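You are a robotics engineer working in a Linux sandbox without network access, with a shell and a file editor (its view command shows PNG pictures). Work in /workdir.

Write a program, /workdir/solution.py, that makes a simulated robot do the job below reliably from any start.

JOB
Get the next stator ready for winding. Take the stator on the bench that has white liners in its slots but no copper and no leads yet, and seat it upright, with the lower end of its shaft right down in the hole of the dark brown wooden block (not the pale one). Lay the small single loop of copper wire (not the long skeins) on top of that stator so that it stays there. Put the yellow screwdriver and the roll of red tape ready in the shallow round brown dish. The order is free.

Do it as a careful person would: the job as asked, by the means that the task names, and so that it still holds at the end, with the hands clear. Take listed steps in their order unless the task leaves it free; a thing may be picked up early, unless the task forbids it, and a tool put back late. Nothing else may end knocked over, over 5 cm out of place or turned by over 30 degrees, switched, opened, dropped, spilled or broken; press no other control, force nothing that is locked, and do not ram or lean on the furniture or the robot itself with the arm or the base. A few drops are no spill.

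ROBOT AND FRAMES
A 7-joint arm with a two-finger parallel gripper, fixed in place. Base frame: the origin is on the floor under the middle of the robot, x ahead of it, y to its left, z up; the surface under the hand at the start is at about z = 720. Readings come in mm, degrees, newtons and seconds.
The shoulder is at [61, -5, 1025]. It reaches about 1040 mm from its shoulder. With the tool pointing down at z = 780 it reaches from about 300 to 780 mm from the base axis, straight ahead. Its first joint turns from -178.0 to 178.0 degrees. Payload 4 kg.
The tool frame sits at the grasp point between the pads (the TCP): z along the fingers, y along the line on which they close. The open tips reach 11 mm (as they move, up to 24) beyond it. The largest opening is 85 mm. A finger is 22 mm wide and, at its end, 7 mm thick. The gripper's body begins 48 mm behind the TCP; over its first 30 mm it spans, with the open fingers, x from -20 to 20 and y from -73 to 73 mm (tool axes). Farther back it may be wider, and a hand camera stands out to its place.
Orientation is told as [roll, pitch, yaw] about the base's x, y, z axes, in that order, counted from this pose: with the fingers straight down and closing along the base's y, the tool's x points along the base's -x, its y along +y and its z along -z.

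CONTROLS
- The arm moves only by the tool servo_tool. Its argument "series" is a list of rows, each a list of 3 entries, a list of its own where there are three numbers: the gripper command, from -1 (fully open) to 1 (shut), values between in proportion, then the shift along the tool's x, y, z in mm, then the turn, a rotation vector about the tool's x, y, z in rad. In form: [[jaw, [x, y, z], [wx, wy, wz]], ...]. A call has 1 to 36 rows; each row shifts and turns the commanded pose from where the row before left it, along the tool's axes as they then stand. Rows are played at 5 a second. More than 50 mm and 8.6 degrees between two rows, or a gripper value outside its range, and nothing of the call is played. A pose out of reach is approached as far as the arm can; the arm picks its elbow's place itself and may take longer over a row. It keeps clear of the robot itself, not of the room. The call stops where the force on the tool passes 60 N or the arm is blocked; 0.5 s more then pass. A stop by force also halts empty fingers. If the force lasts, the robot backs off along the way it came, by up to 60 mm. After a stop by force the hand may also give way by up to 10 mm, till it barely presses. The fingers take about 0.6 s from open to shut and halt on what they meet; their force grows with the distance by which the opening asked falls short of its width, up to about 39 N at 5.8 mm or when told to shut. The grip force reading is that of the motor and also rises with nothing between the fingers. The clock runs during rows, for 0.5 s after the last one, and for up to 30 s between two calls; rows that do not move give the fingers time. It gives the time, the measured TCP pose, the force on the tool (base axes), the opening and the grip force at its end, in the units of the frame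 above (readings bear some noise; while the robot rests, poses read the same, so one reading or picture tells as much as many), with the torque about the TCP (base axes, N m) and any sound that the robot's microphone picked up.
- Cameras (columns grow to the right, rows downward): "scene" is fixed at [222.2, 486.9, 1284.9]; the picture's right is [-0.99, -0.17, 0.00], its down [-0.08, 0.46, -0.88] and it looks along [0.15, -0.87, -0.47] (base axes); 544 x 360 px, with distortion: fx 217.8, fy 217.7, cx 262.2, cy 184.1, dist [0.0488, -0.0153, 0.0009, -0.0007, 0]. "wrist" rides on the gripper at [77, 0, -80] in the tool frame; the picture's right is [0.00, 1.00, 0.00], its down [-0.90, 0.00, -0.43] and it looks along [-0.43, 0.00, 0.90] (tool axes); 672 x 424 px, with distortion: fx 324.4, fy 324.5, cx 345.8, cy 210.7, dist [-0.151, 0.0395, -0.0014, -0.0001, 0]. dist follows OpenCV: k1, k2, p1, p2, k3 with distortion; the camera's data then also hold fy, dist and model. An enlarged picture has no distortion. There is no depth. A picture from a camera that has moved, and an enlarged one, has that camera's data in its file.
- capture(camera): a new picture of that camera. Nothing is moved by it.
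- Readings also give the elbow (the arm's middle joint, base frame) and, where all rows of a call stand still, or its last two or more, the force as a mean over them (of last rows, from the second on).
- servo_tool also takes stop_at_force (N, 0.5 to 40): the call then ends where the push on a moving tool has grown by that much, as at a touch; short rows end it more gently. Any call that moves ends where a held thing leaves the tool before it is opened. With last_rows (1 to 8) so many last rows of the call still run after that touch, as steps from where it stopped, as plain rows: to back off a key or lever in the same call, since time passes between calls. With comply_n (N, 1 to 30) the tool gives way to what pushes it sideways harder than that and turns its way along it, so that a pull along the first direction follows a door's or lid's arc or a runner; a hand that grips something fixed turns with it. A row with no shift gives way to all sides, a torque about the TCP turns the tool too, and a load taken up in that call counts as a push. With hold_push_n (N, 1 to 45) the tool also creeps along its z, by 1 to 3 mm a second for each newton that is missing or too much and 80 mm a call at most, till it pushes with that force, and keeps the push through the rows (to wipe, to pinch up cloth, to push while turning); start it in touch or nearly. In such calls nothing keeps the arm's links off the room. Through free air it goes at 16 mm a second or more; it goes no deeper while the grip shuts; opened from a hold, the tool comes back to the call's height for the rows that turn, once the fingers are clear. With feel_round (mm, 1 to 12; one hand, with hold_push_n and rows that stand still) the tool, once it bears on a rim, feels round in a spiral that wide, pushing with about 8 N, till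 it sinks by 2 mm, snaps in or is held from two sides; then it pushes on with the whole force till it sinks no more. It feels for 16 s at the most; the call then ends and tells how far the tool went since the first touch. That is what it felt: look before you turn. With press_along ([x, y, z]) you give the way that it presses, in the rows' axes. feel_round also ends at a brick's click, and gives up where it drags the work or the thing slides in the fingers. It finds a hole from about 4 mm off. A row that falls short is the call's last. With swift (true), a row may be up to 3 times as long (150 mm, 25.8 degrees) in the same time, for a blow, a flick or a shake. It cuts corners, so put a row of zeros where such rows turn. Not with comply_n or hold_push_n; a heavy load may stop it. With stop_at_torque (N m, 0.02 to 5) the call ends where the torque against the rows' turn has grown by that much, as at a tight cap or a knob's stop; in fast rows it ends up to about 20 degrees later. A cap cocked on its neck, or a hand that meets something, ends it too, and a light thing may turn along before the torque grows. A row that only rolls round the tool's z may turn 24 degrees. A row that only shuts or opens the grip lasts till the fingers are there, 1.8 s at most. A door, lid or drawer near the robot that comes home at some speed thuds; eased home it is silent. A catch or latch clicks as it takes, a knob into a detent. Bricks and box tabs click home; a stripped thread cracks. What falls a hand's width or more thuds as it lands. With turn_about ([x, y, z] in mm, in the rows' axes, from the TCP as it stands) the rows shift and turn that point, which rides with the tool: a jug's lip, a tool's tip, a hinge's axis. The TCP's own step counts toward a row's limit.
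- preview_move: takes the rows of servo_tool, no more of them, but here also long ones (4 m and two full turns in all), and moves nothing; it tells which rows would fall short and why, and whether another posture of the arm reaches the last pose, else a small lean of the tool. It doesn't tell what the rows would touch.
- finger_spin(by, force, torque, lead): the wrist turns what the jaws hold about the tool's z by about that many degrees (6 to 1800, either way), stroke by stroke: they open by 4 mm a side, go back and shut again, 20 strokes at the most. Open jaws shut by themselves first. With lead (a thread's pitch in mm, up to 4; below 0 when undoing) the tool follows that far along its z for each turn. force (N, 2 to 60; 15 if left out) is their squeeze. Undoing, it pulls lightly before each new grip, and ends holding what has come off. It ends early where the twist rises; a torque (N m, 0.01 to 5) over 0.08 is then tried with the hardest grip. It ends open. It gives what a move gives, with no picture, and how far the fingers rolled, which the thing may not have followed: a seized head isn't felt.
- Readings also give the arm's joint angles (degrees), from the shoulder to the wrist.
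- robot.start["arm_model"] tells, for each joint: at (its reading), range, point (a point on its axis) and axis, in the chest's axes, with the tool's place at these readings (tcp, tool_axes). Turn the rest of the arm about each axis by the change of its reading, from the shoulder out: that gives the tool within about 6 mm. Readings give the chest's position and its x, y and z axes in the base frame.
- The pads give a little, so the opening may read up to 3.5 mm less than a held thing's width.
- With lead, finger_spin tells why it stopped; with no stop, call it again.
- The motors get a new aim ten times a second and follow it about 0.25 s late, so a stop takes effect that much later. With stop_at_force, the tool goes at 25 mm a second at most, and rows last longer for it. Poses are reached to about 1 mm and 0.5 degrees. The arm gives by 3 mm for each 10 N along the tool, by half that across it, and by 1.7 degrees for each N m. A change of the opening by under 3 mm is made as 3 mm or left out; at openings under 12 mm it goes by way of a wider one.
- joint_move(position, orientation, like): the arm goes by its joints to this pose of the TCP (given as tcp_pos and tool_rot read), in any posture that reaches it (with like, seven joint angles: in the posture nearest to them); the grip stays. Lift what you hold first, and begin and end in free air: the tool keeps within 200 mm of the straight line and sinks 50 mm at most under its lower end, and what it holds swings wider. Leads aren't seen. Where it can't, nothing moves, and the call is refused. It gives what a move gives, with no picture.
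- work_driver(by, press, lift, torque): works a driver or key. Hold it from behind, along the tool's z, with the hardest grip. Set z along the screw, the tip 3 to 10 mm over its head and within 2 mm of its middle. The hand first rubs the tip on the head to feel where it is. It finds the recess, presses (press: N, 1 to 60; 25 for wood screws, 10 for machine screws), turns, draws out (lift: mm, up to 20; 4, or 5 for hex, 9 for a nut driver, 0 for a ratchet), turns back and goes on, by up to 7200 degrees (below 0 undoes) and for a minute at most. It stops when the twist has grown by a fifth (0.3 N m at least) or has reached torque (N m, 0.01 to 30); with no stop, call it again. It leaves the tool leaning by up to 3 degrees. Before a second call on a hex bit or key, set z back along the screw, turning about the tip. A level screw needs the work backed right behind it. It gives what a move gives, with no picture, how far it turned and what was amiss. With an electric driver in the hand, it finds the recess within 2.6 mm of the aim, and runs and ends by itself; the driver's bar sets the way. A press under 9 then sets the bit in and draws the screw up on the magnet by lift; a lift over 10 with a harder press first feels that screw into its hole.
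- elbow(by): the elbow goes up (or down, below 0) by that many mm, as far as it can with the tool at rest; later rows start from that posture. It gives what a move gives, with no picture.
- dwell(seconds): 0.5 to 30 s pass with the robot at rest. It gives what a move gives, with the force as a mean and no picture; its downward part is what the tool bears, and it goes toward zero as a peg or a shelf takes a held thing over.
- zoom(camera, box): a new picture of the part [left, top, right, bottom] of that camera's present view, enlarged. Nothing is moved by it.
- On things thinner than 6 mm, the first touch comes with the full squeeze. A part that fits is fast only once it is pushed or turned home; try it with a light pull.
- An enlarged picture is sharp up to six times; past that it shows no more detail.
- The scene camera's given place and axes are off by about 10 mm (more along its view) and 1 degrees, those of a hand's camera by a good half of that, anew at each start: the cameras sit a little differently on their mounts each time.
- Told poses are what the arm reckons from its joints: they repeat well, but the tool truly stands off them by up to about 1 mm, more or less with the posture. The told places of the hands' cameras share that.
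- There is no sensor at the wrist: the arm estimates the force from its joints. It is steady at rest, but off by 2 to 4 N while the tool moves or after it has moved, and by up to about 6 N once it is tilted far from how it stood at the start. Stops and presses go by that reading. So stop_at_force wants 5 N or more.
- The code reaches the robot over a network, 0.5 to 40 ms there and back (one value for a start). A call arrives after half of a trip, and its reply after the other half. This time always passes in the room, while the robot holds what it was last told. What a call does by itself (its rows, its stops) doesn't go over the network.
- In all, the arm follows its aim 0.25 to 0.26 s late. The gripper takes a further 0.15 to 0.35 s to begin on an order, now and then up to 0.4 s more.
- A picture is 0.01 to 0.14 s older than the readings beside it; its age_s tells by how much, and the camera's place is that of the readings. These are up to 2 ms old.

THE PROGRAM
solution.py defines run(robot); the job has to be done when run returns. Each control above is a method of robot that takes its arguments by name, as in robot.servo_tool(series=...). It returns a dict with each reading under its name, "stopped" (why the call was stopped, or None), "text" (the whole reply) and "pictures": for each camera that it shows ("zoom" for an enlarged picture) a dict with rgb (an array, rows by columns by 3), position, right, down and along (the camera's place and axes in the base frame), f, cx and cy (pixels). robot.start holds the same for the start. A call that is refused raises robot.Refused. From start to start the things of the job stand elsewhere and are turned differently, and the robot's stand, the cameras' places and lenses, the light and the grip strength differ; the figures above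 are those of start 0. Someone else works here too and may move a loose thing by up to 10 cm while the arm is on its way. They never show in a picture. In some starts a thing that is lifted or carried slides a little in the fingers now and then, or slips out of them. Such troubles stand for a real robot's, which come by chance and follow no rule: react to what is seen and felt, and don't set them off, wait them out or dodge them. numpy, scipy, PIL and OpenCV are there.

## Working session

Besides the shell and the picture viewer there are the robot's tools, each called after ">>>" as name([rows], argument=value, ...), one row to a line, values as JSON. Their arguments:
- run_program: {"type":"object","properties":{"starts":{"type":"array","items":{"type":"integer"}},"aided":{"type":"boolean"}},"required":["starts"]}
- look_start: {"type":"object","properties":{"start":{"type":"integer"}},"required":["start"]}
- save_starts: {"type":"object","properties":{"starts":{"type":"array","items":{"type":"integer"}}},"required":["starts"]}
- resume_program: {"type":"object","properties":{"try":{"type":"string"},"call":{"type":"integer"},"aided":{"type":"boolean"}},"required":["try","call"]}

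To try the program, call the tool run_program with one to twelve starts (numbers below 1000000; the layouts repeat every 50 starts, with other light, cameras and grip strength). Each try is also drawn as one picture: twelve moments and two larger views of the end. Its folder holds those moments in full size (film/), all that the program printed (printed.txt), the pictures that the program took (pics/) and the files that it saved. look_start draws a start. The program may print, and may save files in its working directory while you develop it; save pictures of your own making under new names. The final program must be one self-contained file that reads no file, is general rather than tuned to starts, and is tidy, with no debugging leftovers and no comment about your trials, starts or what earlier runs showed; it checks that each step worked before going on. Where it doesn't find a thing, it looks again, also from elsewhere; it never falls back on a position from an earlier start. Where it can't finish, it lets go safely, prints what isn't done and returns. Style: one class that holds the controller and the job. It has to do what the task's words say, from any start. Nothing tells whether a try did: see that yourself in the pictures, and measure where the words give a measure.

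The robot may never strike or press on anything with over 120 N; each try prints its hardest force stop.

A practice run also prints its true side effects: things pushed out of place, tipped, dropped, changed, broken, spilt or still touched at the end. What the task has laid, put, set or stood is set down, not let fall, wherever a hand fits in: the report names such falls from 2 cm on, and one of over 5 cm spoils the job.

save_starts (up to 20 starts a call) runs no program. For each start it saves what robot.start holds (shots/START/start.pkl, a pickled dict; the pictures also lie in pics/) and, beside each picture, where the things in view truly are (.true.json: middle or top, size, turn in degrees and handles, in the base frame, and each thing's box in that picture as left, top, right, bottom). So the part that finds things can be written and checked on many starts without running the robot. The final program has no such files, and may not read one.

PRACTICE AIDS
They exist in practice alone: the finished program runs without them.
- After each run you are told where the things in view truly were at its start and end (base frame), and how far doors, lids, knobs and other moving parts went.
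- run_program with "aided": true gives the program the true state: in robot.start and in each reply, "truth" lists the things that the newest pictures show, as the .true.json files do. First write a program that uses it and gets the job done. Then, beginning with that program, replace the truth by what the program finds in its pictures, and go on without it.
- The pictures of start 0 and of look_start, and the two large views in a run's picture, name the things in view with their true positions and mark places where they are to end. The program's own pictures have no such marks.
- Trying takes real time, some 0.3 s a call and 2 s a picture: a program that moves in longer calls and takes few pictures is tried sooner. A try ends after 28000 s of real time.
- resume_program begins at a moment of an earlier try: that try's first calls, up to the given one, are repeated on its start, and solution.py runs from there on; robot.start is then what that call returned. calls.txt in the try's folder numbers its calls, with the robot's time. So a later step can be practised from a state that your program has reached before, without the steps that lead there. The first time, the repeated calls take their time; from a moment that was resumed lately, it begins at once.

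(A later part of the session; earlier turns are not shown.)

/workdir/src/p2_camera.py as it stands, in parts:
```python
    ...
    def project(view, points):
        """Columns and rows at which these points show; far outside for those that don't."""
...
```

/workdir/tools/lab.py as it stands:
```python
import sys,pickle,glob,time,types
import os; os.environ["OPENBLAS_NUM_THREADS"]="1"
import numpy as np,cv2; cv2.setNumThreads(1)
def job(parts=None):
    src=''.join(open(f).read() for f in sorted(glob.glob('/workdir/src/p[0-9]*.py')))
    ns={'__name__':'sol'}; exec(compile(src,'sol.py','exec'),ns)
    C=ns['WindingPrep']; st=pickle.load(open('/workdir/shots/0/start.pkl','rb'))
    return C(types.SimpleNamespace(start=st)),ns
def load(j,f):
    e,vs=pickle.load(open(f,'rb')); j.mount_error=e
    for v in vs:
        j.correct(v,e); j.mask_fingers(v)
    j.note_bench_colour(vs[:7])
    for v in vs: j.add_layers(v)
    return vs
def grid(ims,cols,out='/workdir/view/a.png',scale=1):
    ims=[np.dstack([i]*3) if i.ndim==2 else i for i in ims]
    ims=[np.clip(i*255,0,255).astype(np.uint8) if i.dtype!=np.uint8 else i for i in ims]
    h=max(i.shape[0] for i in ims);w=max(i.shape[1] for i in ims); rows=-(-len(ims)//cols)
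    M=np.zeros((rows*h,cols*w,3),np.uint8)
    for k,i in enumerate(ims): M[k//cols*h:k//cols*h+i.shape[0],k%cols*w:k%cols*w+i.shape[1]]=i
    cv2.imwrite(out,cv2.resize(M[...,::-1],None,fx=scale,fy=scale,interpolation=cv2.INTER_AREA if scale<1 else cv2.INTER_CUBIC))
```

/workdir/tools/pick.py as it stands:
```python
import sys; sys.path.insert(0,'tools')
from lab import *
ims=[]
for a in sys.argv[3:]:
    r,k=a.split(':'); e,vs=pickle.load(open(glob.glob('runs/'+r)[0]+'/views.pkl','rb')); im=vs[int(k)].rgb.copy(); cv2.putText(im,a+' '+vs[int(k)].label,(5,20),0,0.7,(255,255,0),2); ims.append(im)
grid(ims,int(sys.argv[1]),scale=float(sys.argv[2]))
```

>>> run_program(starts=[26,28,29,30,31,32,33,34,35,36,37,39], aided=true)

```text
start 26: the program ran to its end; ended at 235 s after 118 calls; force stops 0; side effects: none; picture: runs/020_start26/film.png
truly, at the start (base frame, mm): taped screwdriver middle [706.0, -118.0, 729.0], turned 21.0 degrees; ceiling fan cover middle [350.0, -139.0, 740.0], turned 10.0 degrees; insulating tape middle [499.0, -503.0, 729.0], turned 90.0 degrees; lined stator middle [909.0, 83.0, 776.0], turned -81.0 degrees; dark varnishing stand bore top [430.0, 130.0, 744.0], turned -90.0 degrees; small copper coil middle [714.0, 16.0, 723.0]; dark varnishing stand middle [430.0, 130.0, 742.0], turned -90.0 degrees
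truly, at the end (base frame, mm): taped screwdriver middle [380.0, -141.0, 751.0], turned 32.0 degrees; ceiling fan cover middle [350.0, -139.0, 740.0], turned 10.0 degrees; insulating tape middle [363.0, -94.0, 737.0], turned 88.0 degrees; lined stator middle [430.0, 129.0, 802.0], turned 40.0 degrees; small copper coil middle [433.0, 131.0, 794.0]; stator bearing middle [430.0, 129.0, 799.0], turned to -0.0 degrees (shut 0.0, open 360.0); dark varnishing stand middle [430.0, 130.0, 742.0], turned -90.0 degrees; tool drawer middle [410.0, -51.0, 586.0], slid to 0.0 (shut 0.0, open 320.0); woven sack middle [757.0, -43.0, 721.0], its own corners [[538.0, 246.0, 721.0], [558.0, -331.0, 722.0], [982.0, -348.0, 721.0], [995.0, 266.0, 721.0]], 100% lying open; stator lead middle [827.0, -13.0, 825.0]; flowered oilcloth middle [761.0, -57.0, 720.0], its own corners [[550.0, 235.0, 720.0], [566.0, -357.0, 720.0], [978.0, -363.0, 720.0], [985.0, 244.0, 720.0]], 100% lying open
truly, parts that move: pliers handle turns from 0 (shut) to 32 (open) degrees: -0 at the start, -0 to -0 on the way, 0 at the end; stator bearing turns from 0 (shut) to 360 (open) degrees: 0 at the start, 0 to 0 on the way, -0 at the end; tool drawer slides from 0 (shut) to 320 (open) mm: 0 at the start, 0 to 0 on the way, 0 at the end
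The job is done.

start 28: the program did not end by itself; ended at 21 s after 13 calls; force stops 0; side effects: none; picture: runs/020_start28/film.png
truly, at the start (base frame, mm): taped screwdriver middle [706.0, -168.0, 729.0], turned 21.0 degrees; ceiling fan cover middle [354.0, -134.0, 740.0], turned 3.0 degrees; insulating tape middle [477.0, -591.0, 729.0], turned -65.0 degrees; lined stator middle [909.0, 33.0, 776.0], turned -81.0 degrees; dark varnishing stand bore top [430.0, 80.0, 744.0], turned -90.0 degrees; small copper coil middle [714.0, -34.0, 723.0]; dark varnishing stand middle [430.0, 80.0, 742.0], turned -90.0 degrees
truly, at the end (base frame, mm): taped screwdriver middle [706.0, -168.0, 729.0], turned 21.0 degrees; ceiling fan cover middle [354.0, -134.0, 740.0], turned 3.0 degrees; insulating tape middle [477.0, -591.0, 729.0], turned -65.0 degrees; lined stator middle [909.0, 33.0, 776.0], turned -81.0 degrees; dark varnishing stand bore top [430.0, 80.0, 744.0], turned -90.0 degrees; small copper coil middle [714.0, -34.0, 723.0]; stator lead middle [831.0, -36.0, 810.0]; stator lead middle [837.0, -31.0, 808.0]; stator lead middle [827.0, -63.0, 825.0]; blue wire spool middle [891.0, 154.0, 766.0], turned -86.0 degrees; half-wound stator middle [820.0, -68.0, 778.0], turned -91.0 degrees; stator bearing middle [908.0, 34.0, 773.0], turned to 0.0 degrees (shut 0.0, open 360.0); woven sack middle [757.0, -93.0, 721.0], its own corners [[537.0, 196.0, 721.0], [558.0, -381.0, 722.0], [982.0, -398.0, 721.0], [995.0, 216.0, 721.0]], 100% lying open; flowered oilcloth middle [761.0, -107.0, 720.0], its own corners [[549.0, 186.0, 720.0], [566.0, -407.0, 720.0], [978.0, -413.0, 720.0], [985.0, 194.0, 720.0]], 100% lying open;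 dark varnishing stand middle [430.0, 80.0, 742.0], turned -90.0 degrees; pliers handle middle [756.0, -221.0, 730.0], turned to -0.0 degrees (shut 0.0, open 32.0)
truly, parts that move: pliers handle turns from 0 (shut) to 32 (open) degrees: -0 at the start, -0 to -0 on the way, -0 at the end; stator bearing turns from 0 (shut) to 360 (open) degrees: 0 at the start, 0 to 0 on the way, 0 at the end

start 29: the program ran to its end; ended at 246 s after 118 calls; force stops 0; side effects: none; picture: runs/020_start29/film.png
truly, at the start (base frame, mm): taped screwdriver middle [706.0, -168.0, 729.0], turned 21.0 degrees; ceiling fan cover middle [394.0, -218.0, 740.0], turned 171.0 degrees; insulating tape middle [397.0, -482.0, 729.0], turned -57.0 degrees; lined stator middle [909.0, 33.0, 776.0], turned -81.0 degrees; dark varnishing stand bore top [430.0, 80.0, 744.0], turned -90.0 degrees; small copper coil middle [714.0, -34.0, 723.0]; dark varnishing stand middle [430.0, 80.0, 742.0], turned -90.0 degrees; stator lead middle [831.0, -36.0, 810.0]; stator lead middle [827.0, -63.0, 825.0]; stator lead middle [837.0, -31.0, 808.0]
truly, at the end (base frame, mm): taped screwdriver middle [422.0, -229.0, 751.0], turned -60.0 degrees; ceiling fan cover middle [394.0, -218.0, 740.0], turned 171.0 degrees; insulating tape middle [383.0, -257.0, 733.0], turned -56.0 degrees; lined stator middle [432.0, 80.0, 802.0], turned 39.0 degrees; small copper coil middle [436.0, 82.0, 792.0]; stator bearing middle [432.0, 80.0, 799.0], turned to -0.0 degrees (shut 0.0, open 360.0); dark varnishing stand middle [430.0, 80.0, 742.0], turned -90.0 degrees; tool drawer middle [410.0, -101.0, 586.0], slid to 0.0 (shut 0.0, open 320.0); woven sack middle [757.0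, -93.0, 721.0], its own corners [[539.0, 196.0, 721.0], [558.0, -380.0, 722.0], [982.0, -398.0, 721.0], [995.0, 216.0, 721.0]], 100% lying open; stator lead middle [827.0, -63.0, 825.0]; stator lead middle [831.0, -36.0, 810.0]; stator lead middle [837.0, -31.0, 808.0]; flowered oilcloth middle [761.0, -107.0, 720.0], its own corners [[550.0, 185.0, 720.0], [566.0, -407.0, 720.0], [978.0, -413.0, 720.0], [985.0, 194.0, 720.0]], 100% lying open
truly, parts that move: pliers handle turns from 0 (shut) to 32 (open) degrees: -0 at the start, -0 to -0 on the way, 0 at the end; stator bearing turns from 0 (shut) to 360 (open) degrees: 0 at the start, 0 to 0 on the way, -0 at the end; tool drawer slides from 0 (shut) to 320 (open) mm: 0 at the start, 0 to 0 on the way, 0 at the end
The job is done.

start 30: the program ran to its end; ended at 227 s after 112 calls; force stops 0; side effects: none; picture: runs/020_start30/film.png
truly, at the start (base frame, mm): taped screwdriver middle [706.0, -168.0, 729.0], turned 21.0 degrees; ceiling fan cover middle [345.0, -236.0, 740.0], turned -82.0 degrees; insulating tape middle [361.0, -450.0, 729.0], turned 173.0 degrees; lined stator middle [909.0, 33.0, 776.0], turned -81.0 degrees; dark varnishing stand bore top [430.0, 80.0, 744.0], turned -90.0 degrees; small copper coil middle [714.0, -34.0, 723.0]
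truly, at the end (base frame, mm): taped screwdriver middle [317.0, -226.0, 751.0], turned -166.0 degrees; ceiling fan cover middle [345.0, -236.0, 740.0], turned -82.0 degrees; insulating tape middle [333.0, -283.0, 737.0], turned 180.0 degrees; lined stator middle [430.0, 81.0, 802.0], turned 39.0 degrees; dark varnishing stand bore top [430.0, 80.0, 744.0], turned -90.0 degrees; small copper coil middle [432.0, 81.0, 791.0]; stator bearing middle [430.0, 81.0, 799.0], turned to 0.9 degrees (shut 0.0, open 360.0); dark varnishing stand middle [430.0, 80.0, 742.0], turned -90.0 degrees; woven sack middle [757.0, -93.0, 721.0], its own corners [[540.0, 195.0, 721.0], [558.0, -381.0, 722.0], [982.0, -397.0, 721.0], [995.0, 215.0, 721.0]], 100% lying open; stator lead middle [827.0, -63.0, 825.0]; stator lead middle [831.0, -36.0, 810.0]; stator lead middle [837.0, -31.0, 808.0]; flowered oilcloth middle [761.0, -107.0, 720.0], its own corners [[550.0, 186.0, 720.0], [566.0, -407.0, 720.0], [978.0, -413.0, 720.0], [985.0, 193.0, 720.0]], 100% lying open
truly, parts that move: pliers handle turns from 0 (shut) to 32 (open) degrees: -0 at the start, -0 to -0 on the way, 0 at the end; stator bearing turns from 0 (shut) to 360 (open) degrees: 0 at the start, -0.7 to 0.9 on the way, 0.9 at the end
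The job is done.

start 31: the program ran to its end; ended at 481 s after 226 calls; force stops 0; side effects: none; picture: runs/020_start31/film.png
truly, at the start (base frame, mm): taped screwdriver middle [706.0, -168.0, 729.0], turned 21.0 degrees; ceiling fan cover middle [360.0, -295.0, 740.0], turned -134.0 degrees; insulating tape middle [473.0, -588.0, 729.0], turned 39.0 degrees; lined stator middle [909.0, 34.0, 776.0], turned -81.0 degrees; dark varnishing stand bore top [430.0, 80.0, 744.0], turned -90.0 degrees; small copper coil middle [714.0, -33.0, 723.0]; dark varnishing stand middle [430.0, 80.0, 742.0], turned -90.0 degrees
truly, at the end (base frame, mm): taped screwdriver middle [391.0, -292.0, 751.0], turned -30.0 degrees; ceiling fan cover middle [360.0, -295.0, 740.0], turned -134.0 degrees; insulating tape middle [360.0, -344.0, 737.0], turned 40.0 degrees; lined stator middle [430.0, 81.0, 802.0], turned -13.0 degrees; dark varnishing stand bore top [430.0, 80.0, 744.0], turned -90.0 degrees; small copper coil middle [428.0, 84.0, 791.0]; stator bearing middle [430.0, 81.0, 799.0], turned to -0.1 degrees (shut 0.0, open 360.0); dark varnishing stand middle [430.0, 80.0, 742.0], turned -90.0 degrees; tool drawer middle [410.0, -101.0, 586.0], slid to 0.0 (shut 0.0, open 320.0); woven sack middle [757.0, -93.0, 721.0], its own corners [[540.0, 196.0, 721.0], [558.0, -380.0, 722.0], [982.0, -397.0, 721.0], [995.0, 216.0, 721.0]], 100% lying open; flowered oilcloth middle [761.0, -107.0, 720.0], its own corners [[550.0, 186.0, 720.0], [566.0, -407.0, 720.0], [978.0, -413.0, 720.0], [985.0, 194.0, 720.0]], 100% lying open
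truly, parts that move: pliers handle turns from 0 (shut) to 32 (open) degrees: -0 at the start, -0 to -0 on the way, 0 at the end; stator bearing turns from 0 (shut) to 360 (open) degrees: 0 at the start, -0.1 to 0 on the way, -0.1 at the end; tape drawer slides from 0 (shut) to 320 (open) mm: 0 at the start, 0 to 0 on the way, 0 at the end; parts drawer slides from 0 (shut) to 320 (open) mm: 0 at the start, 0 to 0 on the way, 0 at the end; tool drawer slides from 0 (shut) to 320 (open) mm: 0 at the start, 0 to 0 on the way, 0 at the end
With the screwdriver: stopped in row 4: the held thing left the tool; the commanded pose is now the measured one.
With the stator: the shaft doesn't go into the hole.
The job is done.

start 32: the program ran to its end; ended at 229 s after 117 calls; force stops 0; side effects: none; picture: runs/020_start32/film.png
truly, at the start (base frame, mm): taped screwdriver middle [706.0, -118.0, 729.0], turned 21.0 degrees; ceiling fan cover middle [392.0, -125.0, 740.0], turned 78.0 degrees; insulating tape middle [456.0, -438.0, 729.0], turned -51.0 degrees; lined stator middle [909.0, 83.0, 776.0], turned -81.0 degrees; dark varnishing stand bore top [430.0, 130.0, 744.0], turned -90.0 degrees; small copper coil middle [714.0, 16.0, 723.0]
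truly, at the end (base frame, mm): taped screwdriver middle [421.0, -128.0, 751.0], turned 30.0 degrees; ceiling fan cover middle [392.0, -125.0, 740.0], turned 78.0 degrees; insulating tape middle [404.0, -80.0, 736.0], turned -53.0 degrees; lined stator middle [431.0, 129.0, 802.0], turned 43.0 degrees; dark varnishing stand bore top [430.0, 130.0, 744.0], turned -90.0 degrees; small copper coil middle [433.0, 131.0, 795.0]; stator bearing middle [431.0, 129.0, 799.0], turned to -0.1 degrees (shut 0.0, open 360.0); dark varnishing stand middle [430.0, 130.0, 742.0], turned -90.0 degrees; tool drawer middle [410.0, -51.0, 586.0], slid to 0.0 (shut 0.0, open 320.0); woven sack middle [757.0, -43.0, 721.0], its own corners [[539.0, 246.0, 721.0], [558.0, -330.0, 722.0], [982.0, -348.0, 721.0], [995.0, 266.0, 721.0]], 100% lying open; stator lead middle [827.0, -13.0, 825.0]; flowered oilcloth middle [761.0, -57.0, 720.0], its own corners [[550.0, 235.0, 720.0], [566.0, -357.0, 720.0], [978.0, -363.0, 720.0], [985.0, 243.0, 720.0]], 100% lying open
truly, parts that move: pliers handle turns from 0 (shut) to 32 (open) degrees: -0 at the start, -0 to -0 on the way, 0 at the end; stator bearing turns from 0 (shut) to 360 (open) degrees: 0 at the start, -0.1 to 0 on the way, -0.1 at the end; tape drawer slides from 0 (shut) to 320 (open) mm: 0 at the start, 0 to 0 on the way, 0 at the end; tool drawer slides from 0 (shut) to 320 (open) mm: 0 at the start, 0 to 0 on the way, 0 at the end
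The job is done.

start 33: the program ran to its end; ended at 458 s after 222 calls; force stops 0; side effects: none; picture: runs/020_start33/film.png
truly, at the start (base frame, mm): taped screwdriver middle [706.0, -118.0, 729.0], turned 21.0 degrees; ceiling fan cover middle [324.0, -143.0, 740.0], turned 99.0 degrees; insulating tape middle [361.0, -376.0, 729.0], turned -171.0 degrees; lined stator middle [909.0, 83.0, 776.0], turned -81.0 degrees; dark varnishing stand bore top [430.0, 130.0, 744.0], turned -90.0 degrees; small copper coil middle [714.0, 16.0, 723.0]; dark varnishing stand middle [430.0, 130.0, 742.0], turned -90.0 degrees; stator lead middle [827.0, -13.0, 825.0]; stator lead middle [831.0, 14.0, 810.0]; stator lead middle [837.0, 19.0, 808.0]; woven sack middle [757.0, -43.0, 721.0], its own corners [[537.0, 246.0, 721.0], [558.0, -331.0, 722.0], [982.0, -348.0, 721.0], [995.0, 266.0, 721.0]], 100% lying open; flowered oilcloth middle [761.0, -57.0, 720.0], its own corners [[549.0, 236.0, 720.0], [566.0, -357.0, 720.0], [978.0, -363.0, 720.0], [985.0, 244.0, 720.0]], 100% lying open; half-wound stator middle [820.0, -18.0, 778.0], turned -91.0 degrees
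truly, at the end (base frame, mm): taped screwdriver middle [293.0, -131.0, 751.0], turned 119.0 degrees; ceiling fan cover middle [324.0, -143.0, 740.0], turned 99.0 degrees; insulating tape middle [336.0, -98.0, 736.0], turned -172.0 degrees; lined stator middle [431.0, 131.0, 802.0], turned -1.0 degrees; dark varnishing stand bore top [430.0, 130.0, 744.0], turned -90.0 degrees; small copper coil middle [432.0, 133.0, 795.0]; stator bearing middle [431.0, 131.0, 799.0], turned to -1.4 degrees (shut 0.0, open 360.0); dark varnishing stand middle [430.0, 130.0, 742.0], turned -90.0 degrees; tool drawer middle [410.0, -51.0, 586.0], slid to 0.0 (shut 0.0, open 320.0); woven sack middle [757.0, -43.0, 721.0], its own corners [[540.0, 245.0, 721.0], [558.0, -331.0, 722.0], [982.0, -347.0, 721.0], [995.0, 265.0, 721.0]], 100% lying open; stator lead middle [831.0, 14.0, 810.0]; stator lead middle [837.0, 19.0, 808.0]; flowered oilcloth middle [761.0, -57.0, 720.0], its own corners [[550.0, 235.0, 720.0], [566.0, -357.0, 720.0], [978.0, -363.0, 720.0], [985.0, 243.0, 720.0]], 100% lying open
truly, parts that move: pliers handle turns from 0 (shut) to 32 (open) degrees: -0 at the start, -0 to -0 on the way, 0 at the end; stator bearing turns from 0 (shut) to 360 (open) degrees: 0 at the start, -1.4 to 0 on the way, -1.4 at the end; tape drawer slides from 0 (shut) to 320 (open) mm: 0 at the start, 0 to 0 on the way, 0 at the end; tool drawer slides from 0 (shut) to 320 (open) mm: 0 at the start, 0 to 0 on the way, 0 at the end
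With the stator: the shaft doesn't go into the hole.
With the stator: the shaft doesn't go into the hole.
The job is done.

start 34: the program ran to its end; ended at 280 s after 131 calls; force stops 0; side effects: none; picture: runs/020_start34/film.png
truly, at the start (base frame, mm): taped screwdriver middle [706.0, -168.0, 729.0], turned 21.0 degrees; ceiling fan cover middle [395.0, -153.0, 740.0], turned 90.0 degrees; insulating tape middle [485.0, -587.0, 729.0], turned 78.0 degrees; lined stator middle [909.0, 33.0, 776.0], turned -81.0 degrees; dark varnishing stand bore top [430.0, 80.0, 744.0], turned -90.0 degrees; small copper coil middle [714.0, -34.0, 723.0]
truly, at the end (base frame, mm): taped screwdriver middle [406.0, -125.0, 751.0], turned 31.0 degrees; ceiling fan cover middle [395.0, -153.0, 740.0], turned 90.0 degrees; insulating tape middle [427.0, -186.0, 736.0], turned 62.0 degrees; lined stator middle [432.0, 80.0, 802.0], turned 39.0 degrees; dark varnishing stand bore top [430.0, 80.0, 744.0], turned -90.0 degrees; small copper coil middle [435.0, 82.0, 794.0]; stator bearing middle [432.0, 80.0, 799.0], turned to 0.2 degrees (shut 0.0, open 360.0); dark varnishing stand middle [430.0, 80.0, 742.0], turned -90.0 degrees; woven sack middle [757.0, -93.0, 721.0], its own corners [[539.0, 196.0, 721.0], [558.0, -381.0, 722.0], [982.0, -397.0, 721.0], [995.0, 214.0, 721.0]], 100% lying open; flowered oilcloth middle [761.0, -107.0, 720.0], its own corners [[550.0, 185.0, 720.0], [566.0, -407.0, 720.0], [978.0, -412.0, 720.0], [985.0, 192.0, 720.0]], 100% lying open
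truly, parts that move: pliers handle turns from 0 (shut) to 32 (open) degrees: -0 at the start, -0 to -0 on the way, 0 at the end; stator bearing turns from 0 (shut) to 360 (open) degrees: 0 at the start, 0 to 0.2 on the way, 0.2 at the end
With the tape: the fingers missed the tape.
The job is done.

start 35: the program did not end by itself; ended at 20 s after 15 calls; force stops 0; side effects: none; picture: runs/020_start35/film.png
truly, at the start (base frame, mm): taped screwdriver middle [706.0, -168.0, 729.0], turned 21.0 degrees; ceiling fan cover middle [345.0, -361.0, 740.0], turned 84.0 degrees; insulating tape middle [404.0, -580.0, 729.0], turned -153.0 degrees; lined stator middle [909.0, 34.0, 776.0], turned -81.0 degrees; dark varnishing stand bore top [430.0, 80.0, 744.0], turned -90.0 degrees; small copper coil middle [714.0, -33.0, 723.0]
truly, at the end (base frame, mm): taped screwdriver middle [706.0, -168.0, 729.0], turned 21.0 degrees; ceiling fan cover middle [345.0, -361.0, 740.0], turned 84.0 degrees; insulating tape middle [404.0, -580.0, 729.0], turned -153.0 degrees; lined stator middle [909.0, 34.0, 776.0], turned -81.0 degrees; dark varnishing stand bore top [430.0, 80.0, 744.0], turned -90.0 degrees; small copper coil middle [714.0, -33.0, 723.0]; stator lead middle [831.0, -35.0, 810.0]; stator lead middle [837.0, -31.0, 808.0]; stator lead middle [827.0, -63.0, 825.0]; blue wire spool middle [891.0, 155.0, 766.0], turned -86.0 degrees; half-wound stator middle [820.0, -68.0, 778.0], turned -91.0 degrees; stator bearing middle [908.0, 34.0, 773.0], turned to 0.0 degrees (shut 0.0, open 360.0); woven sack middle [757.0, -93.0, 721.0], its own corners [[537.0, 196.0, 721.0], [558.0, -381.0, 722.0], [982.0, -398.0, 721.0], [995.0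, 216.0, 721.0]], 100% lying open; flowered oilcloth middle [761.0, -107.0, 720.0], its own corners [[549.0, 186.0, 720.0], [566.0, -407.0, 720.0], [978.0, -413.0, 720.0], [985.0, 195.0, 720.0]], 100% lying open; dark varnishing stand middle [430.0, 80.0, 742.0], turned -90.0 degrees; pliers handle middle [756.0, -221.0, 730.0], turned to -0.0 degrees (shut 0.0, open 32.0)
truly, parts that move: pliers handle turns from 0 (shut) to 32 (open) degrees: -0 at the start, -0 to -0 on the way, -0 at the end; stator bearing turns from 0 (shut) to 360 (open) degrees: 0 at the start, 0 to 0 on the way, 0 at the end

start 36: the program ran to its end; ended at 242 s after 116 calls; force stops 0; side effects: none; picture: runs/020_start36/film.png
truly, at the start (base frame, mm): taped screwdriver middle [706.0, -168.0, 729.0], turned 21.0 degrees; ceiling fan cover middle [312.0, -225.0, 740.0], turned -155.0 degrees; insulating tape middle [396.0, -486.0, 729.0], turned -87.0 degrees; lined stator middle [909.0, 33.0, 776.0], turned -81.0 degrees; dark varnishing stand bore top [430.0, 80.0, 744.0], turned -90.0 degrees; small copper coil middle [714.0, -34.0, 723.0]
truly, at the end (base frame, mm): taped screwdriver middle [288.0, -218.0, 751.0], turned -169.0 degrees; ceiling fan cover middle [312.0, -225.0, 740.0], turned -155.0 degrees; insulating tape middle [299.0, -272.0, 737.0], turned -87.0 degrees; lined stator middle [431.0, 79.0, 802.0], turned 39.0 degrees; small copper coil middle [434.0, 80.0, 791.0]; stator bearing middle [431.0, 79.0, 799.0], turned to -0.0 degrees (shut 0.0, open 360.0); dark varnishing stand middle [430.0, 80.0, 742.0], turned -90.0 degrees; tool drawer middle [410.0, -101.0, 586.0], slid to 0.0 (shut 0.0, open 320.0); woven sack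 middle [757.0, -94.0, 721.0], its own corners [[540.0, 196.0, 721.0], [558.0, -381.0, 722.0], [982.0, -398.0, 721.0], [995.0, 216.0, 721.0]], 100% lying open; flowered oilcloth middle [761.0, -107.0, 720.0], its own corners [[550.0, 186.0, 720.0], [566.0, -407.0, 720.0], [978.0, -413.0, 720.0], [985.0, 194.0, 720.0]], 100% lying open
truly, parts that move: pliers handle turns from 0 (shut) to 32 (open) degrees: -0 at the start, -0 to -0 on the way, 0 at the end; stator bearing turns from 0 (shut) to 360 (open) degrees: 0 at the start, 0 to 0 on the way, -0 at the end; tape drawer slides from 0 (shut) to 320 (open) mm: 0 at the start, 0 to 0 on the way, 0 at the end; tool drawer slides from 0 (shut) to 320 (open) mm: 0 at the start, 0 to 0 on the way, 0 at the end
The job is done.

start 37: the program ran to its end; ended at 250 s after 134 calls; force stops 0; side effects: none; picture: runs/020_start37/film.png
truly, at the start (base frame, mm): taped screwdriver middle [706.0, -168.0, 729.0], turned 21.0 degrees; ceiling fan cover middle [366.0, -180.0, 740.0], turned -27.0 degrees; insulating tape middle [542.0, -510.0, 729.0], turned -13.0 degrees; lined stator middle [909.0, 33.0, 776.0], turned -81.0 degrees; dark varnishing stand bore top [430.0, 80.0, 744.0], turned -90.0 degrees; small copper coil middle [714.0, -34.0, 723.0]; dark varnishing stand middle [430.0, 80.0, 742.0], turned -90.0 degrees
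truly, at the end (base frame, mm): taped screwdriver middle [377.0, -152.0, 751.0], turned 30.0 degrees; ceiling fan cover middle [366.0, -180.0, 740.0], turned -27.0 degrees; insulating tape middle [407.0, -203.0, 736.0], turned -9.0 degrees; lined stator middle [431.0, 81.0, 802.0], turned 39.0 degrees; small copper coil middle [436.0, 84.0, 791.0]; stator bearing middle [431.0, 81.0, 799.0], turned to -0.1 degrees (shut 0.0, open 360.0); dark varnishing stand middle [430.0, 80.0, 742.0], turned -90.0 degrees; tool drawer middle [410.0, -101.0, 586.0], slid to 0.0 (shut 0.0, open 320.0); woven sack middle [757.0, -93.0, 721.0], its own corners [[540.0, 196.0, 721.0], [558.0, -381.0, 722.0], [982.0, -396.0, 721.0], [995.0, 213.0, 721.0]], 100% lying open; stator lead middle [827.0, -63.0, 825.0]; flowered oilcloth middle [761.0, -107.0, 720.0], its own corners [[550.0, 186.0, 720.0], [566.0, -407.0, 720.0], [978.0, -411.0, 720.0], [985.0, 191.0, 720.0]], 100% lying open
truly, parts that move: pliers handle turns from 0 (shut) to 32 (open) degrees: -0 at the start, -0 to -0 on the way, 0 at the end; stator bearing turns from 0 (shut) to 360 (open) degrees: 0 at the start, -0.1 to 0 on the way, -0.1 at the end; tape drawer slides from 0 (shut) to 320 (open) mm: 0 at the start, 0 to 0 on the way, 0 at the end; tool drawer slides from 0 (shut) to 320 (open) mm: 0 at the start, 0 to 0 on the way, 0 at the end
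With the tape: the fingers missed the tape.
The job is done.

start 39: the program ran to its end; ended at 246 s after 120 calls; force stops 0; side effects: none; picture: runs/020_start39/film.png
truly, at the start (base frame, mm): taped screwdriver middle [706.0, -168.0, 729.0], turned 21.0 degrees; ceiling fan cover middle [320.0, -144.0, 740.0], turned 21.0 degrees; insulating tape middle [489.0, -590.0, 729.0], turned 86.0 degrees; lined stator middle [909.0, 33.0, 776.0], turned -81.0 degrees; dark varnishing stand bore top [430.0, 80.0, 744.0], turned -90.0 degrees; small copper coil middle [714.0, -34.0, 723.0]; dark varnishing stand middle [430.0, 80.0, 742.0], turned -90.0 degrees
truly, at the end (base frame, mm): taped screwdriver middle [291.0, -149.0, 752.0], turned -137.0 degrees; ceiling fan cover middle [320.0, -144.0, 740.0], turned 21.0 degrees; insulating tape middle [321.0, -193.0, 737.0], turned 85.0 degrees; lined stator middle [430.0, 80.0, 802.0], turned 39.0 degrees; small copper coil middle [432.0, 85.0, 791.0]; stator bearing middle [430.0, 80.0, 799.0], turned to 0.2 degrees (shut 0.0, open 360.0); dark varnishing stand middle [430.0, 80.0, 742.0], turned -90.0 degrees; tool drawer middle [410.0, -101.0, 586.0], slid to 0.0 (shut 0.0, open 320.0); woven sack middle [757.0, -93.0, 721.0], its own corners [[538.0, 196.0, 721.0], [558.0, -380.0, 722.0], [982.0, -397.0, 721.0], [995.0, 214.0, 721.0]], 100% lying open; stator lead middle [831.0, -36.0, 810.0]; flowered oilcloth middle [761.0, -107.0, 720.0], its own corners [[549.0, 186.0, 720.0], [566.0, -407.0, 720.0], [978.0, -412.0, 720.0], [985.0, 192.0, 720.0]], 100% lying open; stator lead middle [837.0, -31.0, 808.0]
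truly, parts that move: pliers handle turns from 0 (shut) to 32 (open) degrees: -0 at the start, -0 to -0 on the way, 0 at the end; stator bearing turns from 0 (shut) to 360 (open) degrees: 0 at the start, 0 to 0.2 on the way, 0.2 at the end; tape drawer slides from 0 (shut) to 320 (open) mm: 0 at the start, 0 to 0 on the way, 0 at the end; tool drawer slides from 0 (shut) to 320 (open) mm: 0 at the start, 0 to 0 on the way, 0 at the end
The job is done.
```

```bash
cd /workdir; for s in 28 35; do echo == $s; ls runs/020_start$s; cat runs/020_start$s/printed.txt | tail -5; tail -4 runs/020_start$s/log.txt | cut -c1-200; tail -3 runs/020_start$s/calls.txt | cut -c1-200; done; free -m; ps aux --sort=-rss | head -5 | cut -c1-160; df -h /workdir | tail -1; du -sh runs
```

```text
== 28
calls.txt
film
film.png
log.txt
pics
printed.txt
solution.py
  #13 LOOK 6 look_over_bench
NOTE dish (array([ 357.9, -132.1,  760. ]), 'yaw 0 tilt 0.0 p0.77 e0.38')
NOTE block (array([430.9,  79.9, 765. ]), 'yaw 0 tilt 0.0 p0.86 e0.75')
NOTE tape (array([ 477.8, -592.3,  739. ]), 'yaw 0 tilt 0.0 p0.91 e0.61')
11 18.0 s capture
12 21.1 s servo_tool
13 21.1 s capture
== 35
calls.txt
film
film.png
log.txt
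pics
printed.txt
solution.py
NOTE dish (array([ 344. , -361.7,  760. ]), 'yaw 0 tilt 0.0 p0.78 e0.50')
NOTE block (array([430.2,  79.8, 765. ]), 'yaw 0 tilt 0.0 p0.84 e0.69')
NOTE tape (array([ 403.8, -577.7,  739. ]), 'yaw 0 tilt 0.0 p0.84 e0.56')
NOTE screwdriver (array([ 672. , -180.4,  730. ]), 'yaw 22 tilt 0.0 p0.88 e0.57')
13 17.3 s capture
14 20.4 s servo_tool
15 20.4 s capture
               total        used        free      shared  buff/cache   available
Mem:            3984         270        3806          13          64        3714
Swap:              0           0           0
USER       PID %CPU %MEM    VSZ   RSS TTY      STAT START   TIME COMMAND
root         1  0.3  0.3  65572 13320 ?        S<Ll Dec26   1:12 /process_api --firecracker-init --addr 0.0.0.0:2024 --max-ws-buffer-size 32768 --block-local-co
agent    31506  0.0  0.1   7112  4240 ?        R    02:42   0:00 ps aux --sort=-rss
agent    31508  0.0  0.0   7696  3408 ?        S    02:42   0:00 cut -c1-160
/dev/vda        252G  3.6G   78G   5% /
2.1G	runs
```

```bash
cd /workdir && tools/sm 020_start3[13] | cut -c1-2200; for d in runs/020*; do echo -n "$(basename $d) "; grep -a -m1 "t=" $d/log.txt >/dev/null; grep -a -A12 "^CAL" $d/log.txt | grep -a -m1 -o "t=[0-9]*" | tr '\n' ' '; stat -c '%y' $d/log.txt | cut -c12-19; done
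```

```text
== 020_start31
H tape m [0.4 0.9 -1.7] t [0.1 -1.2 -0.5] e0.73 p0.89;L 4.6; #45 servo t=81 [671.4 -182 779.2] [0 4 -158] op 0.0 F [0 -0.2 -2.3] stopped in row 4: the held thing left the;With the screwdriver: stopped in row 4: the held thing left the tool; the commanded pose is now the measured o;NOTE screwdriver False;C screwdriver False ;H screwdriver m [1.7 0.5 -1] t [2 -8.8 -0.2] e0.62 p0.72;L -0.7;H stator m [-2.5 0.4 14.7] t [-0.8 5.1 1] e0.46 p0.87;H stator m [-12.9 0.6 -22] t [-14.6 -18.2 6.8] e0.34 p0.87;L 22.2;H stator m [0.7 0.1 0.3] t [0.1 -0.2 -0.5] e0.35 p0.87;H stator m [1.3 0.8 5.8] t [2.9 3.2 -1.9] e0.36 p0.87;L 25.5;H stator m [0.1 0.3 0.2] t [-0.5 0.1 0.2] e0.36 p0.87;H stator m [-0.3 -0.3 -0.3] t [-0.1 -0.3 0.3] e0.36 p0.87;L 25.6;H stator m [-1.4 0.4 -1.7] t [0.3 -2.4 -0.5] e0.36 p0.87;H stator m [0.1 -1.4 0.1] t [0.6 -0.3 1.3] e0.35 p0.87;L 27.9;With the stator: the shaft doesn't go into the hole.;NOTE stator False;NOTE stator False;NOTE stator False;NOTE stator False;NOTE stator False;NOTE stator False;NOTE stator False;C stator False ;NOTE stator False;NOTE stator False;H stator m [0.1 0.4 -0.4] t [-0.3 -0.3 -0] e0.44 p0.87;H stator m [0.5 -0 0.3] t [0.4 0.3 -0.3] e0.30 p0.87;L 1.7; #190 joint t=403 [519.3 -99.6 1030.1] [-0 0 -180] op 84.8 F [0.1 0.5 0.2] ;H loop m [0.7 0.4 1.1] t [-1.2 1.2 0.2] e0.53 p0.79;H loop m [0.7 -0.3 -2.7] t [0.2 -1.5 0.7] e0.28 p0.61;L 0.9;C loop True [14.4 3.2 4.9 19.7 21.1 4.9];C loop True [15.8 3.2 5.1 20 21.9 3.3];The job is done.;
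== 020_start33
H tape m [1.3 -0.3 -1.1] t [0.3 -1 -0.1] e0.72 p0.89;L 4.3;H screwdriver m [-4.2 1.5 6] t [-0.2 -9.6 -0.1] e0.37 p0.85;L -2.9;H stator m [1.8 -0.6 6.3] t [1.4 6.9 -0.6] e0.48 p0.87;H stator m [-14.5 1.2 -19.5] t [-5.2 -18.4 2] e0.31 p0.87;L 23.3;H stator m [-0 1.7 -4.3] t [12.7 -4.5 -5.8] e0.34 p0.87;H stator m [-0.1 -0.2 0.2] t [-0.7 0.2 0.6] e0.31 p0.87;L 22.5;H stator m [0.3 -0.4 0.1] t [0.1 -0.2 -0] e0.31 p0.87;H stator m [-0.4 -0 -0.3] t [-0.8 0.2 0.4] e0.31 p0.87;L 22.6;H stator m [-0 -1 -5] t [-3.6 -5.5 1.6] e0.34 p0.87;H stator m [-0.3 -0.6 -0.4] t [-3.3 -0.1 0.9] e0.32 p0.87;L 25.3;With the stator: the shaft doesn't go into the hole.;C stator False ;H stator m [0.7 -0.5 1] t [0.3 0.1 0] e0.44 p0.87;H stator m [-0.2 -0 -0.5] t [-0.4 -0.3 -0.2] e0.31 p0.87;L 7.1;H stator m [-5.8 -0.3 2] t [0.1 -0.4 0.4] e0.42 p0.87;H stator m [-7.2 2.5 -16.6] t [-1.9 -14.3 -1.2] e0.36 p0.87;L 18.5;H stator m [-0.6 0.5 -0.7] t [0.4 0.1 -0.9] e0.33 p0.87;H stator m [0.4 0.4 0.3] t [1.4 0.2 -0.7] e0.33 p0.87;L 18.6;H stator m [0 0.3 0.1] t [-0.1 0 -0.1] e0.34 p0.87;H stator m [-0.1 -0.1 -0.1] t [-0.1 -0 0.2] e0.33 p0.87;L 18.6;With the stator: the shaft doesn't go into the hole.; #162 joint t=338 [520 -99.4 1029.3] [-0 -0 -180] op 85.3 F [-2.2 -0.7 -0.3] ;C stator False ;H stator m [0.2 -0.5 0] t [-0 -0.4 -0.2] e0.44 p0.87;H stator m [0.1 0 0.1] t [0 0.1 -0.1] e0.30 p0.87;L 1.0;H loop m [1.6 -0.2 -0.4] t [0.5 0.4 -1.7] e0.59 p0.85;H loop m [0.2 -0.4 0.4] t [1.5 0.4 0.3] e0.61 p0.83;L -1.1;C loop True [8.8 10.2 24.3 5.9 2.8 19.2];C loop True [8.1 7.7 16.2 3.6 0.2 17.4];The job is done.;
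020_start26 t=53 02:10:09
020_start28 01:50:01
020_start29 t=25 02:11:37
020_start30 t=49 02:10:05
020_start31 t=26 02:28:25
020_start32 t=51 02:10:04
020_start33 t=23 02:22:40
020_start34 t=21 02:11:58
020_start35 01:50:50
020_start36 t=54 02:08:44
020_start37 t=54 02:09:13
020_start39 t=54 02:08:11
```

```bash
cd /workdir && cat > /tmp/o.py <<'E'
import sys; sys.path.insert(0,'/workdir/tools')
from lab import *
j,ns=job(); ims=[]; sh=j.shapes['gripped stator']
for r,ks in (('020_start31',(18,19,20)),('020_start33',(15,16,17))):
    vs=load(j,'/workdir/runs/%s/views.pkl'%r)
    for k in ks[:2]:
        v=vs[k]; h=vs[k+1].held; P=v.pos+v.rot@h.place; R=v.rot@h.rot
        im=cv2.resize((v.rgb*(0.55+0.45*v.free[...,None])).astype(np.uint8),None,fx=2,fy=2,interpolation=cv2.INTER_CUBIC)
        im=(255*(im/255)**0.7).astype(np.uint8)
        for _,_,a,b in sh.edges:
            c,rr=j.project(v,P+a@R.T)
            for x,y in zip(c,rr): cv2.circle(im,(int(2*x+.5),int(2*y+.5)),1,(0,255,0),-1)
        ims.append(im[330:,400:1080])
grid(ims,2)
E
python3 /tmp/o.py
```

```text
(no output)
```

View /workdir/view/a.png

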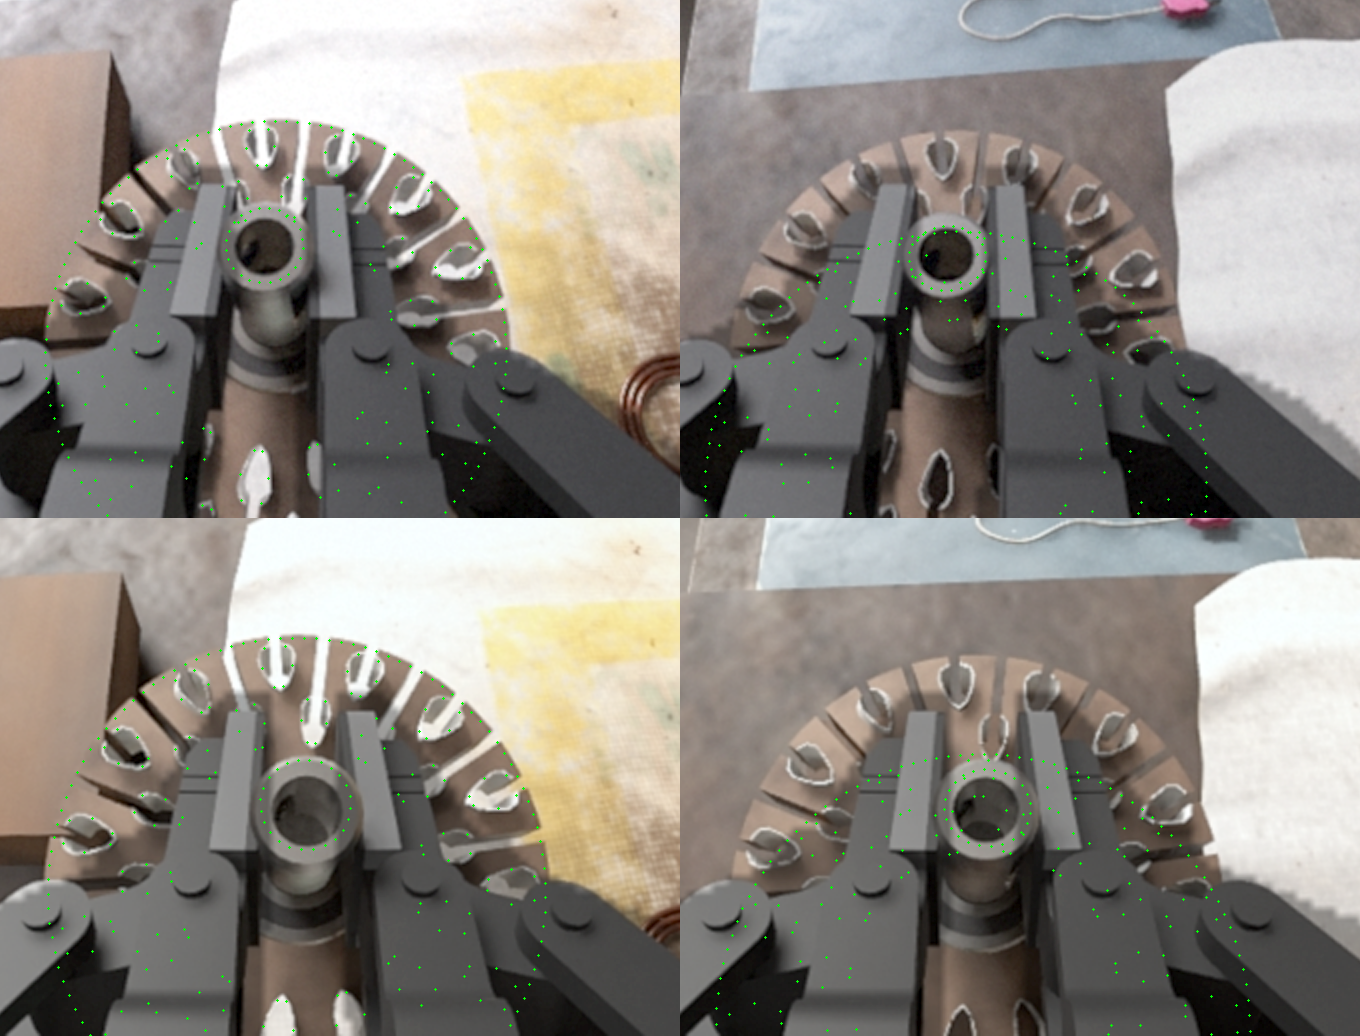

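```bash
cd /workdir && tools/lg 020_start31 124 178 | sed 's/ q \[[^]]*\]//; s/ F \[[^]]*\]//' | grep -av "^ #.*servo" | cut -c1-110 | tr '\n' ';'; echo; grep -n "layers\|self.sample" src/p[2-5]*.py
```

```text
 #124 dwell t=246 [430.1 77.9 883.4] [1 73 -105] op 14.4 ; truth lined stator [757.0, 78.0, 777.0] -83.0 14; #132 LOOK 26 overlook;NOTE stator False; #134 LOOK 27 overlook;NOTE stator False; #137 LOOK 28 look_over_bench; #140 LOOK 29 look_over_bench; #142 LOOK 30 look_over_bench; #144 LOOK 31 look_over_bench; #147 LOOK 32 look_over_bench;NOTE stator False;NOTE stator False;NOTE stator False;NOTE stator False;NOTE stator False;NOTE stator (([761 , 79.4, 762]), 'yaw -6 tilt 14.0 p0.58 e0.50'); #149 LOOK 33 overlook;NOTE stator (([761.6, 79.4, 763.5]), 'yaw -6 tilt 13.7 p0.57 e0.35');CONFIRM stator False ; #152 LOOK 34 overlook;NOTE stator False; #154 LOOK 35 overlook;NOTE stator False; #157 LOOK 36 look_over_bench; #159 LOOK 37 look_over_bench; #161 LOOK 38 look_over_bench; #163 LOOK 39 look_over_bench; #165 LOOK 40 look_over_bench;NOTE stator (([760.9, 78.7, 760.7]), 'yaw -6 tilt 14.0 p0.65 e0.36'); #167 LOOK 41 overlook;NOTE stator (([761.2, 78.6, 761]), 'yaw -6 tilt 13.8 p0.60 e0.39'); #170 LOOK 42 hover;NOTE stator (([760.6, 78.7, 760.1]), 'yaw -6 tilt 14.6 p0.47 e0.52');
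src/p2_camera.py:6:            self.add_layers(self.view)
src/p3_layers.py:14:            free = self.sample(view, view.free, points) > 0.99
src/p3_layers.py:15:            seen.append(self.sample(view, self.log_colour(view), points)[free])
src/p3_layers.py:20:    def add_layers(self, view):
src/p3_layers.py:30:        layers = {
src/p3_layers.py:46:        view.layers = {name: np.dstack([layer, view.free]).astype(np.float32)
src/p3_layers.py:47:                       for name, layer in layers.items()}
src/p4_shapes.py:130:                seen = np.array([self.sample(view, view.layers[layer], grid) for view in views])
src/p4_shapes.py:157:            found = np.hstack([self.sample(view, view.layers[layer], spots) for view in views])
src/p5_job.py:21:            self.add_layers(view)
src/p5_job.py:365:        copper = self.sample(self.view, self.view.layers["copper"], points.reshape(6, -1, 3))
```

```bash
cd /workdir && python3 tools/pick.py 2 0.8 020_start31:26 020_start31:33 020_start31:34 020_start31:42
```

```text
(no output)
```

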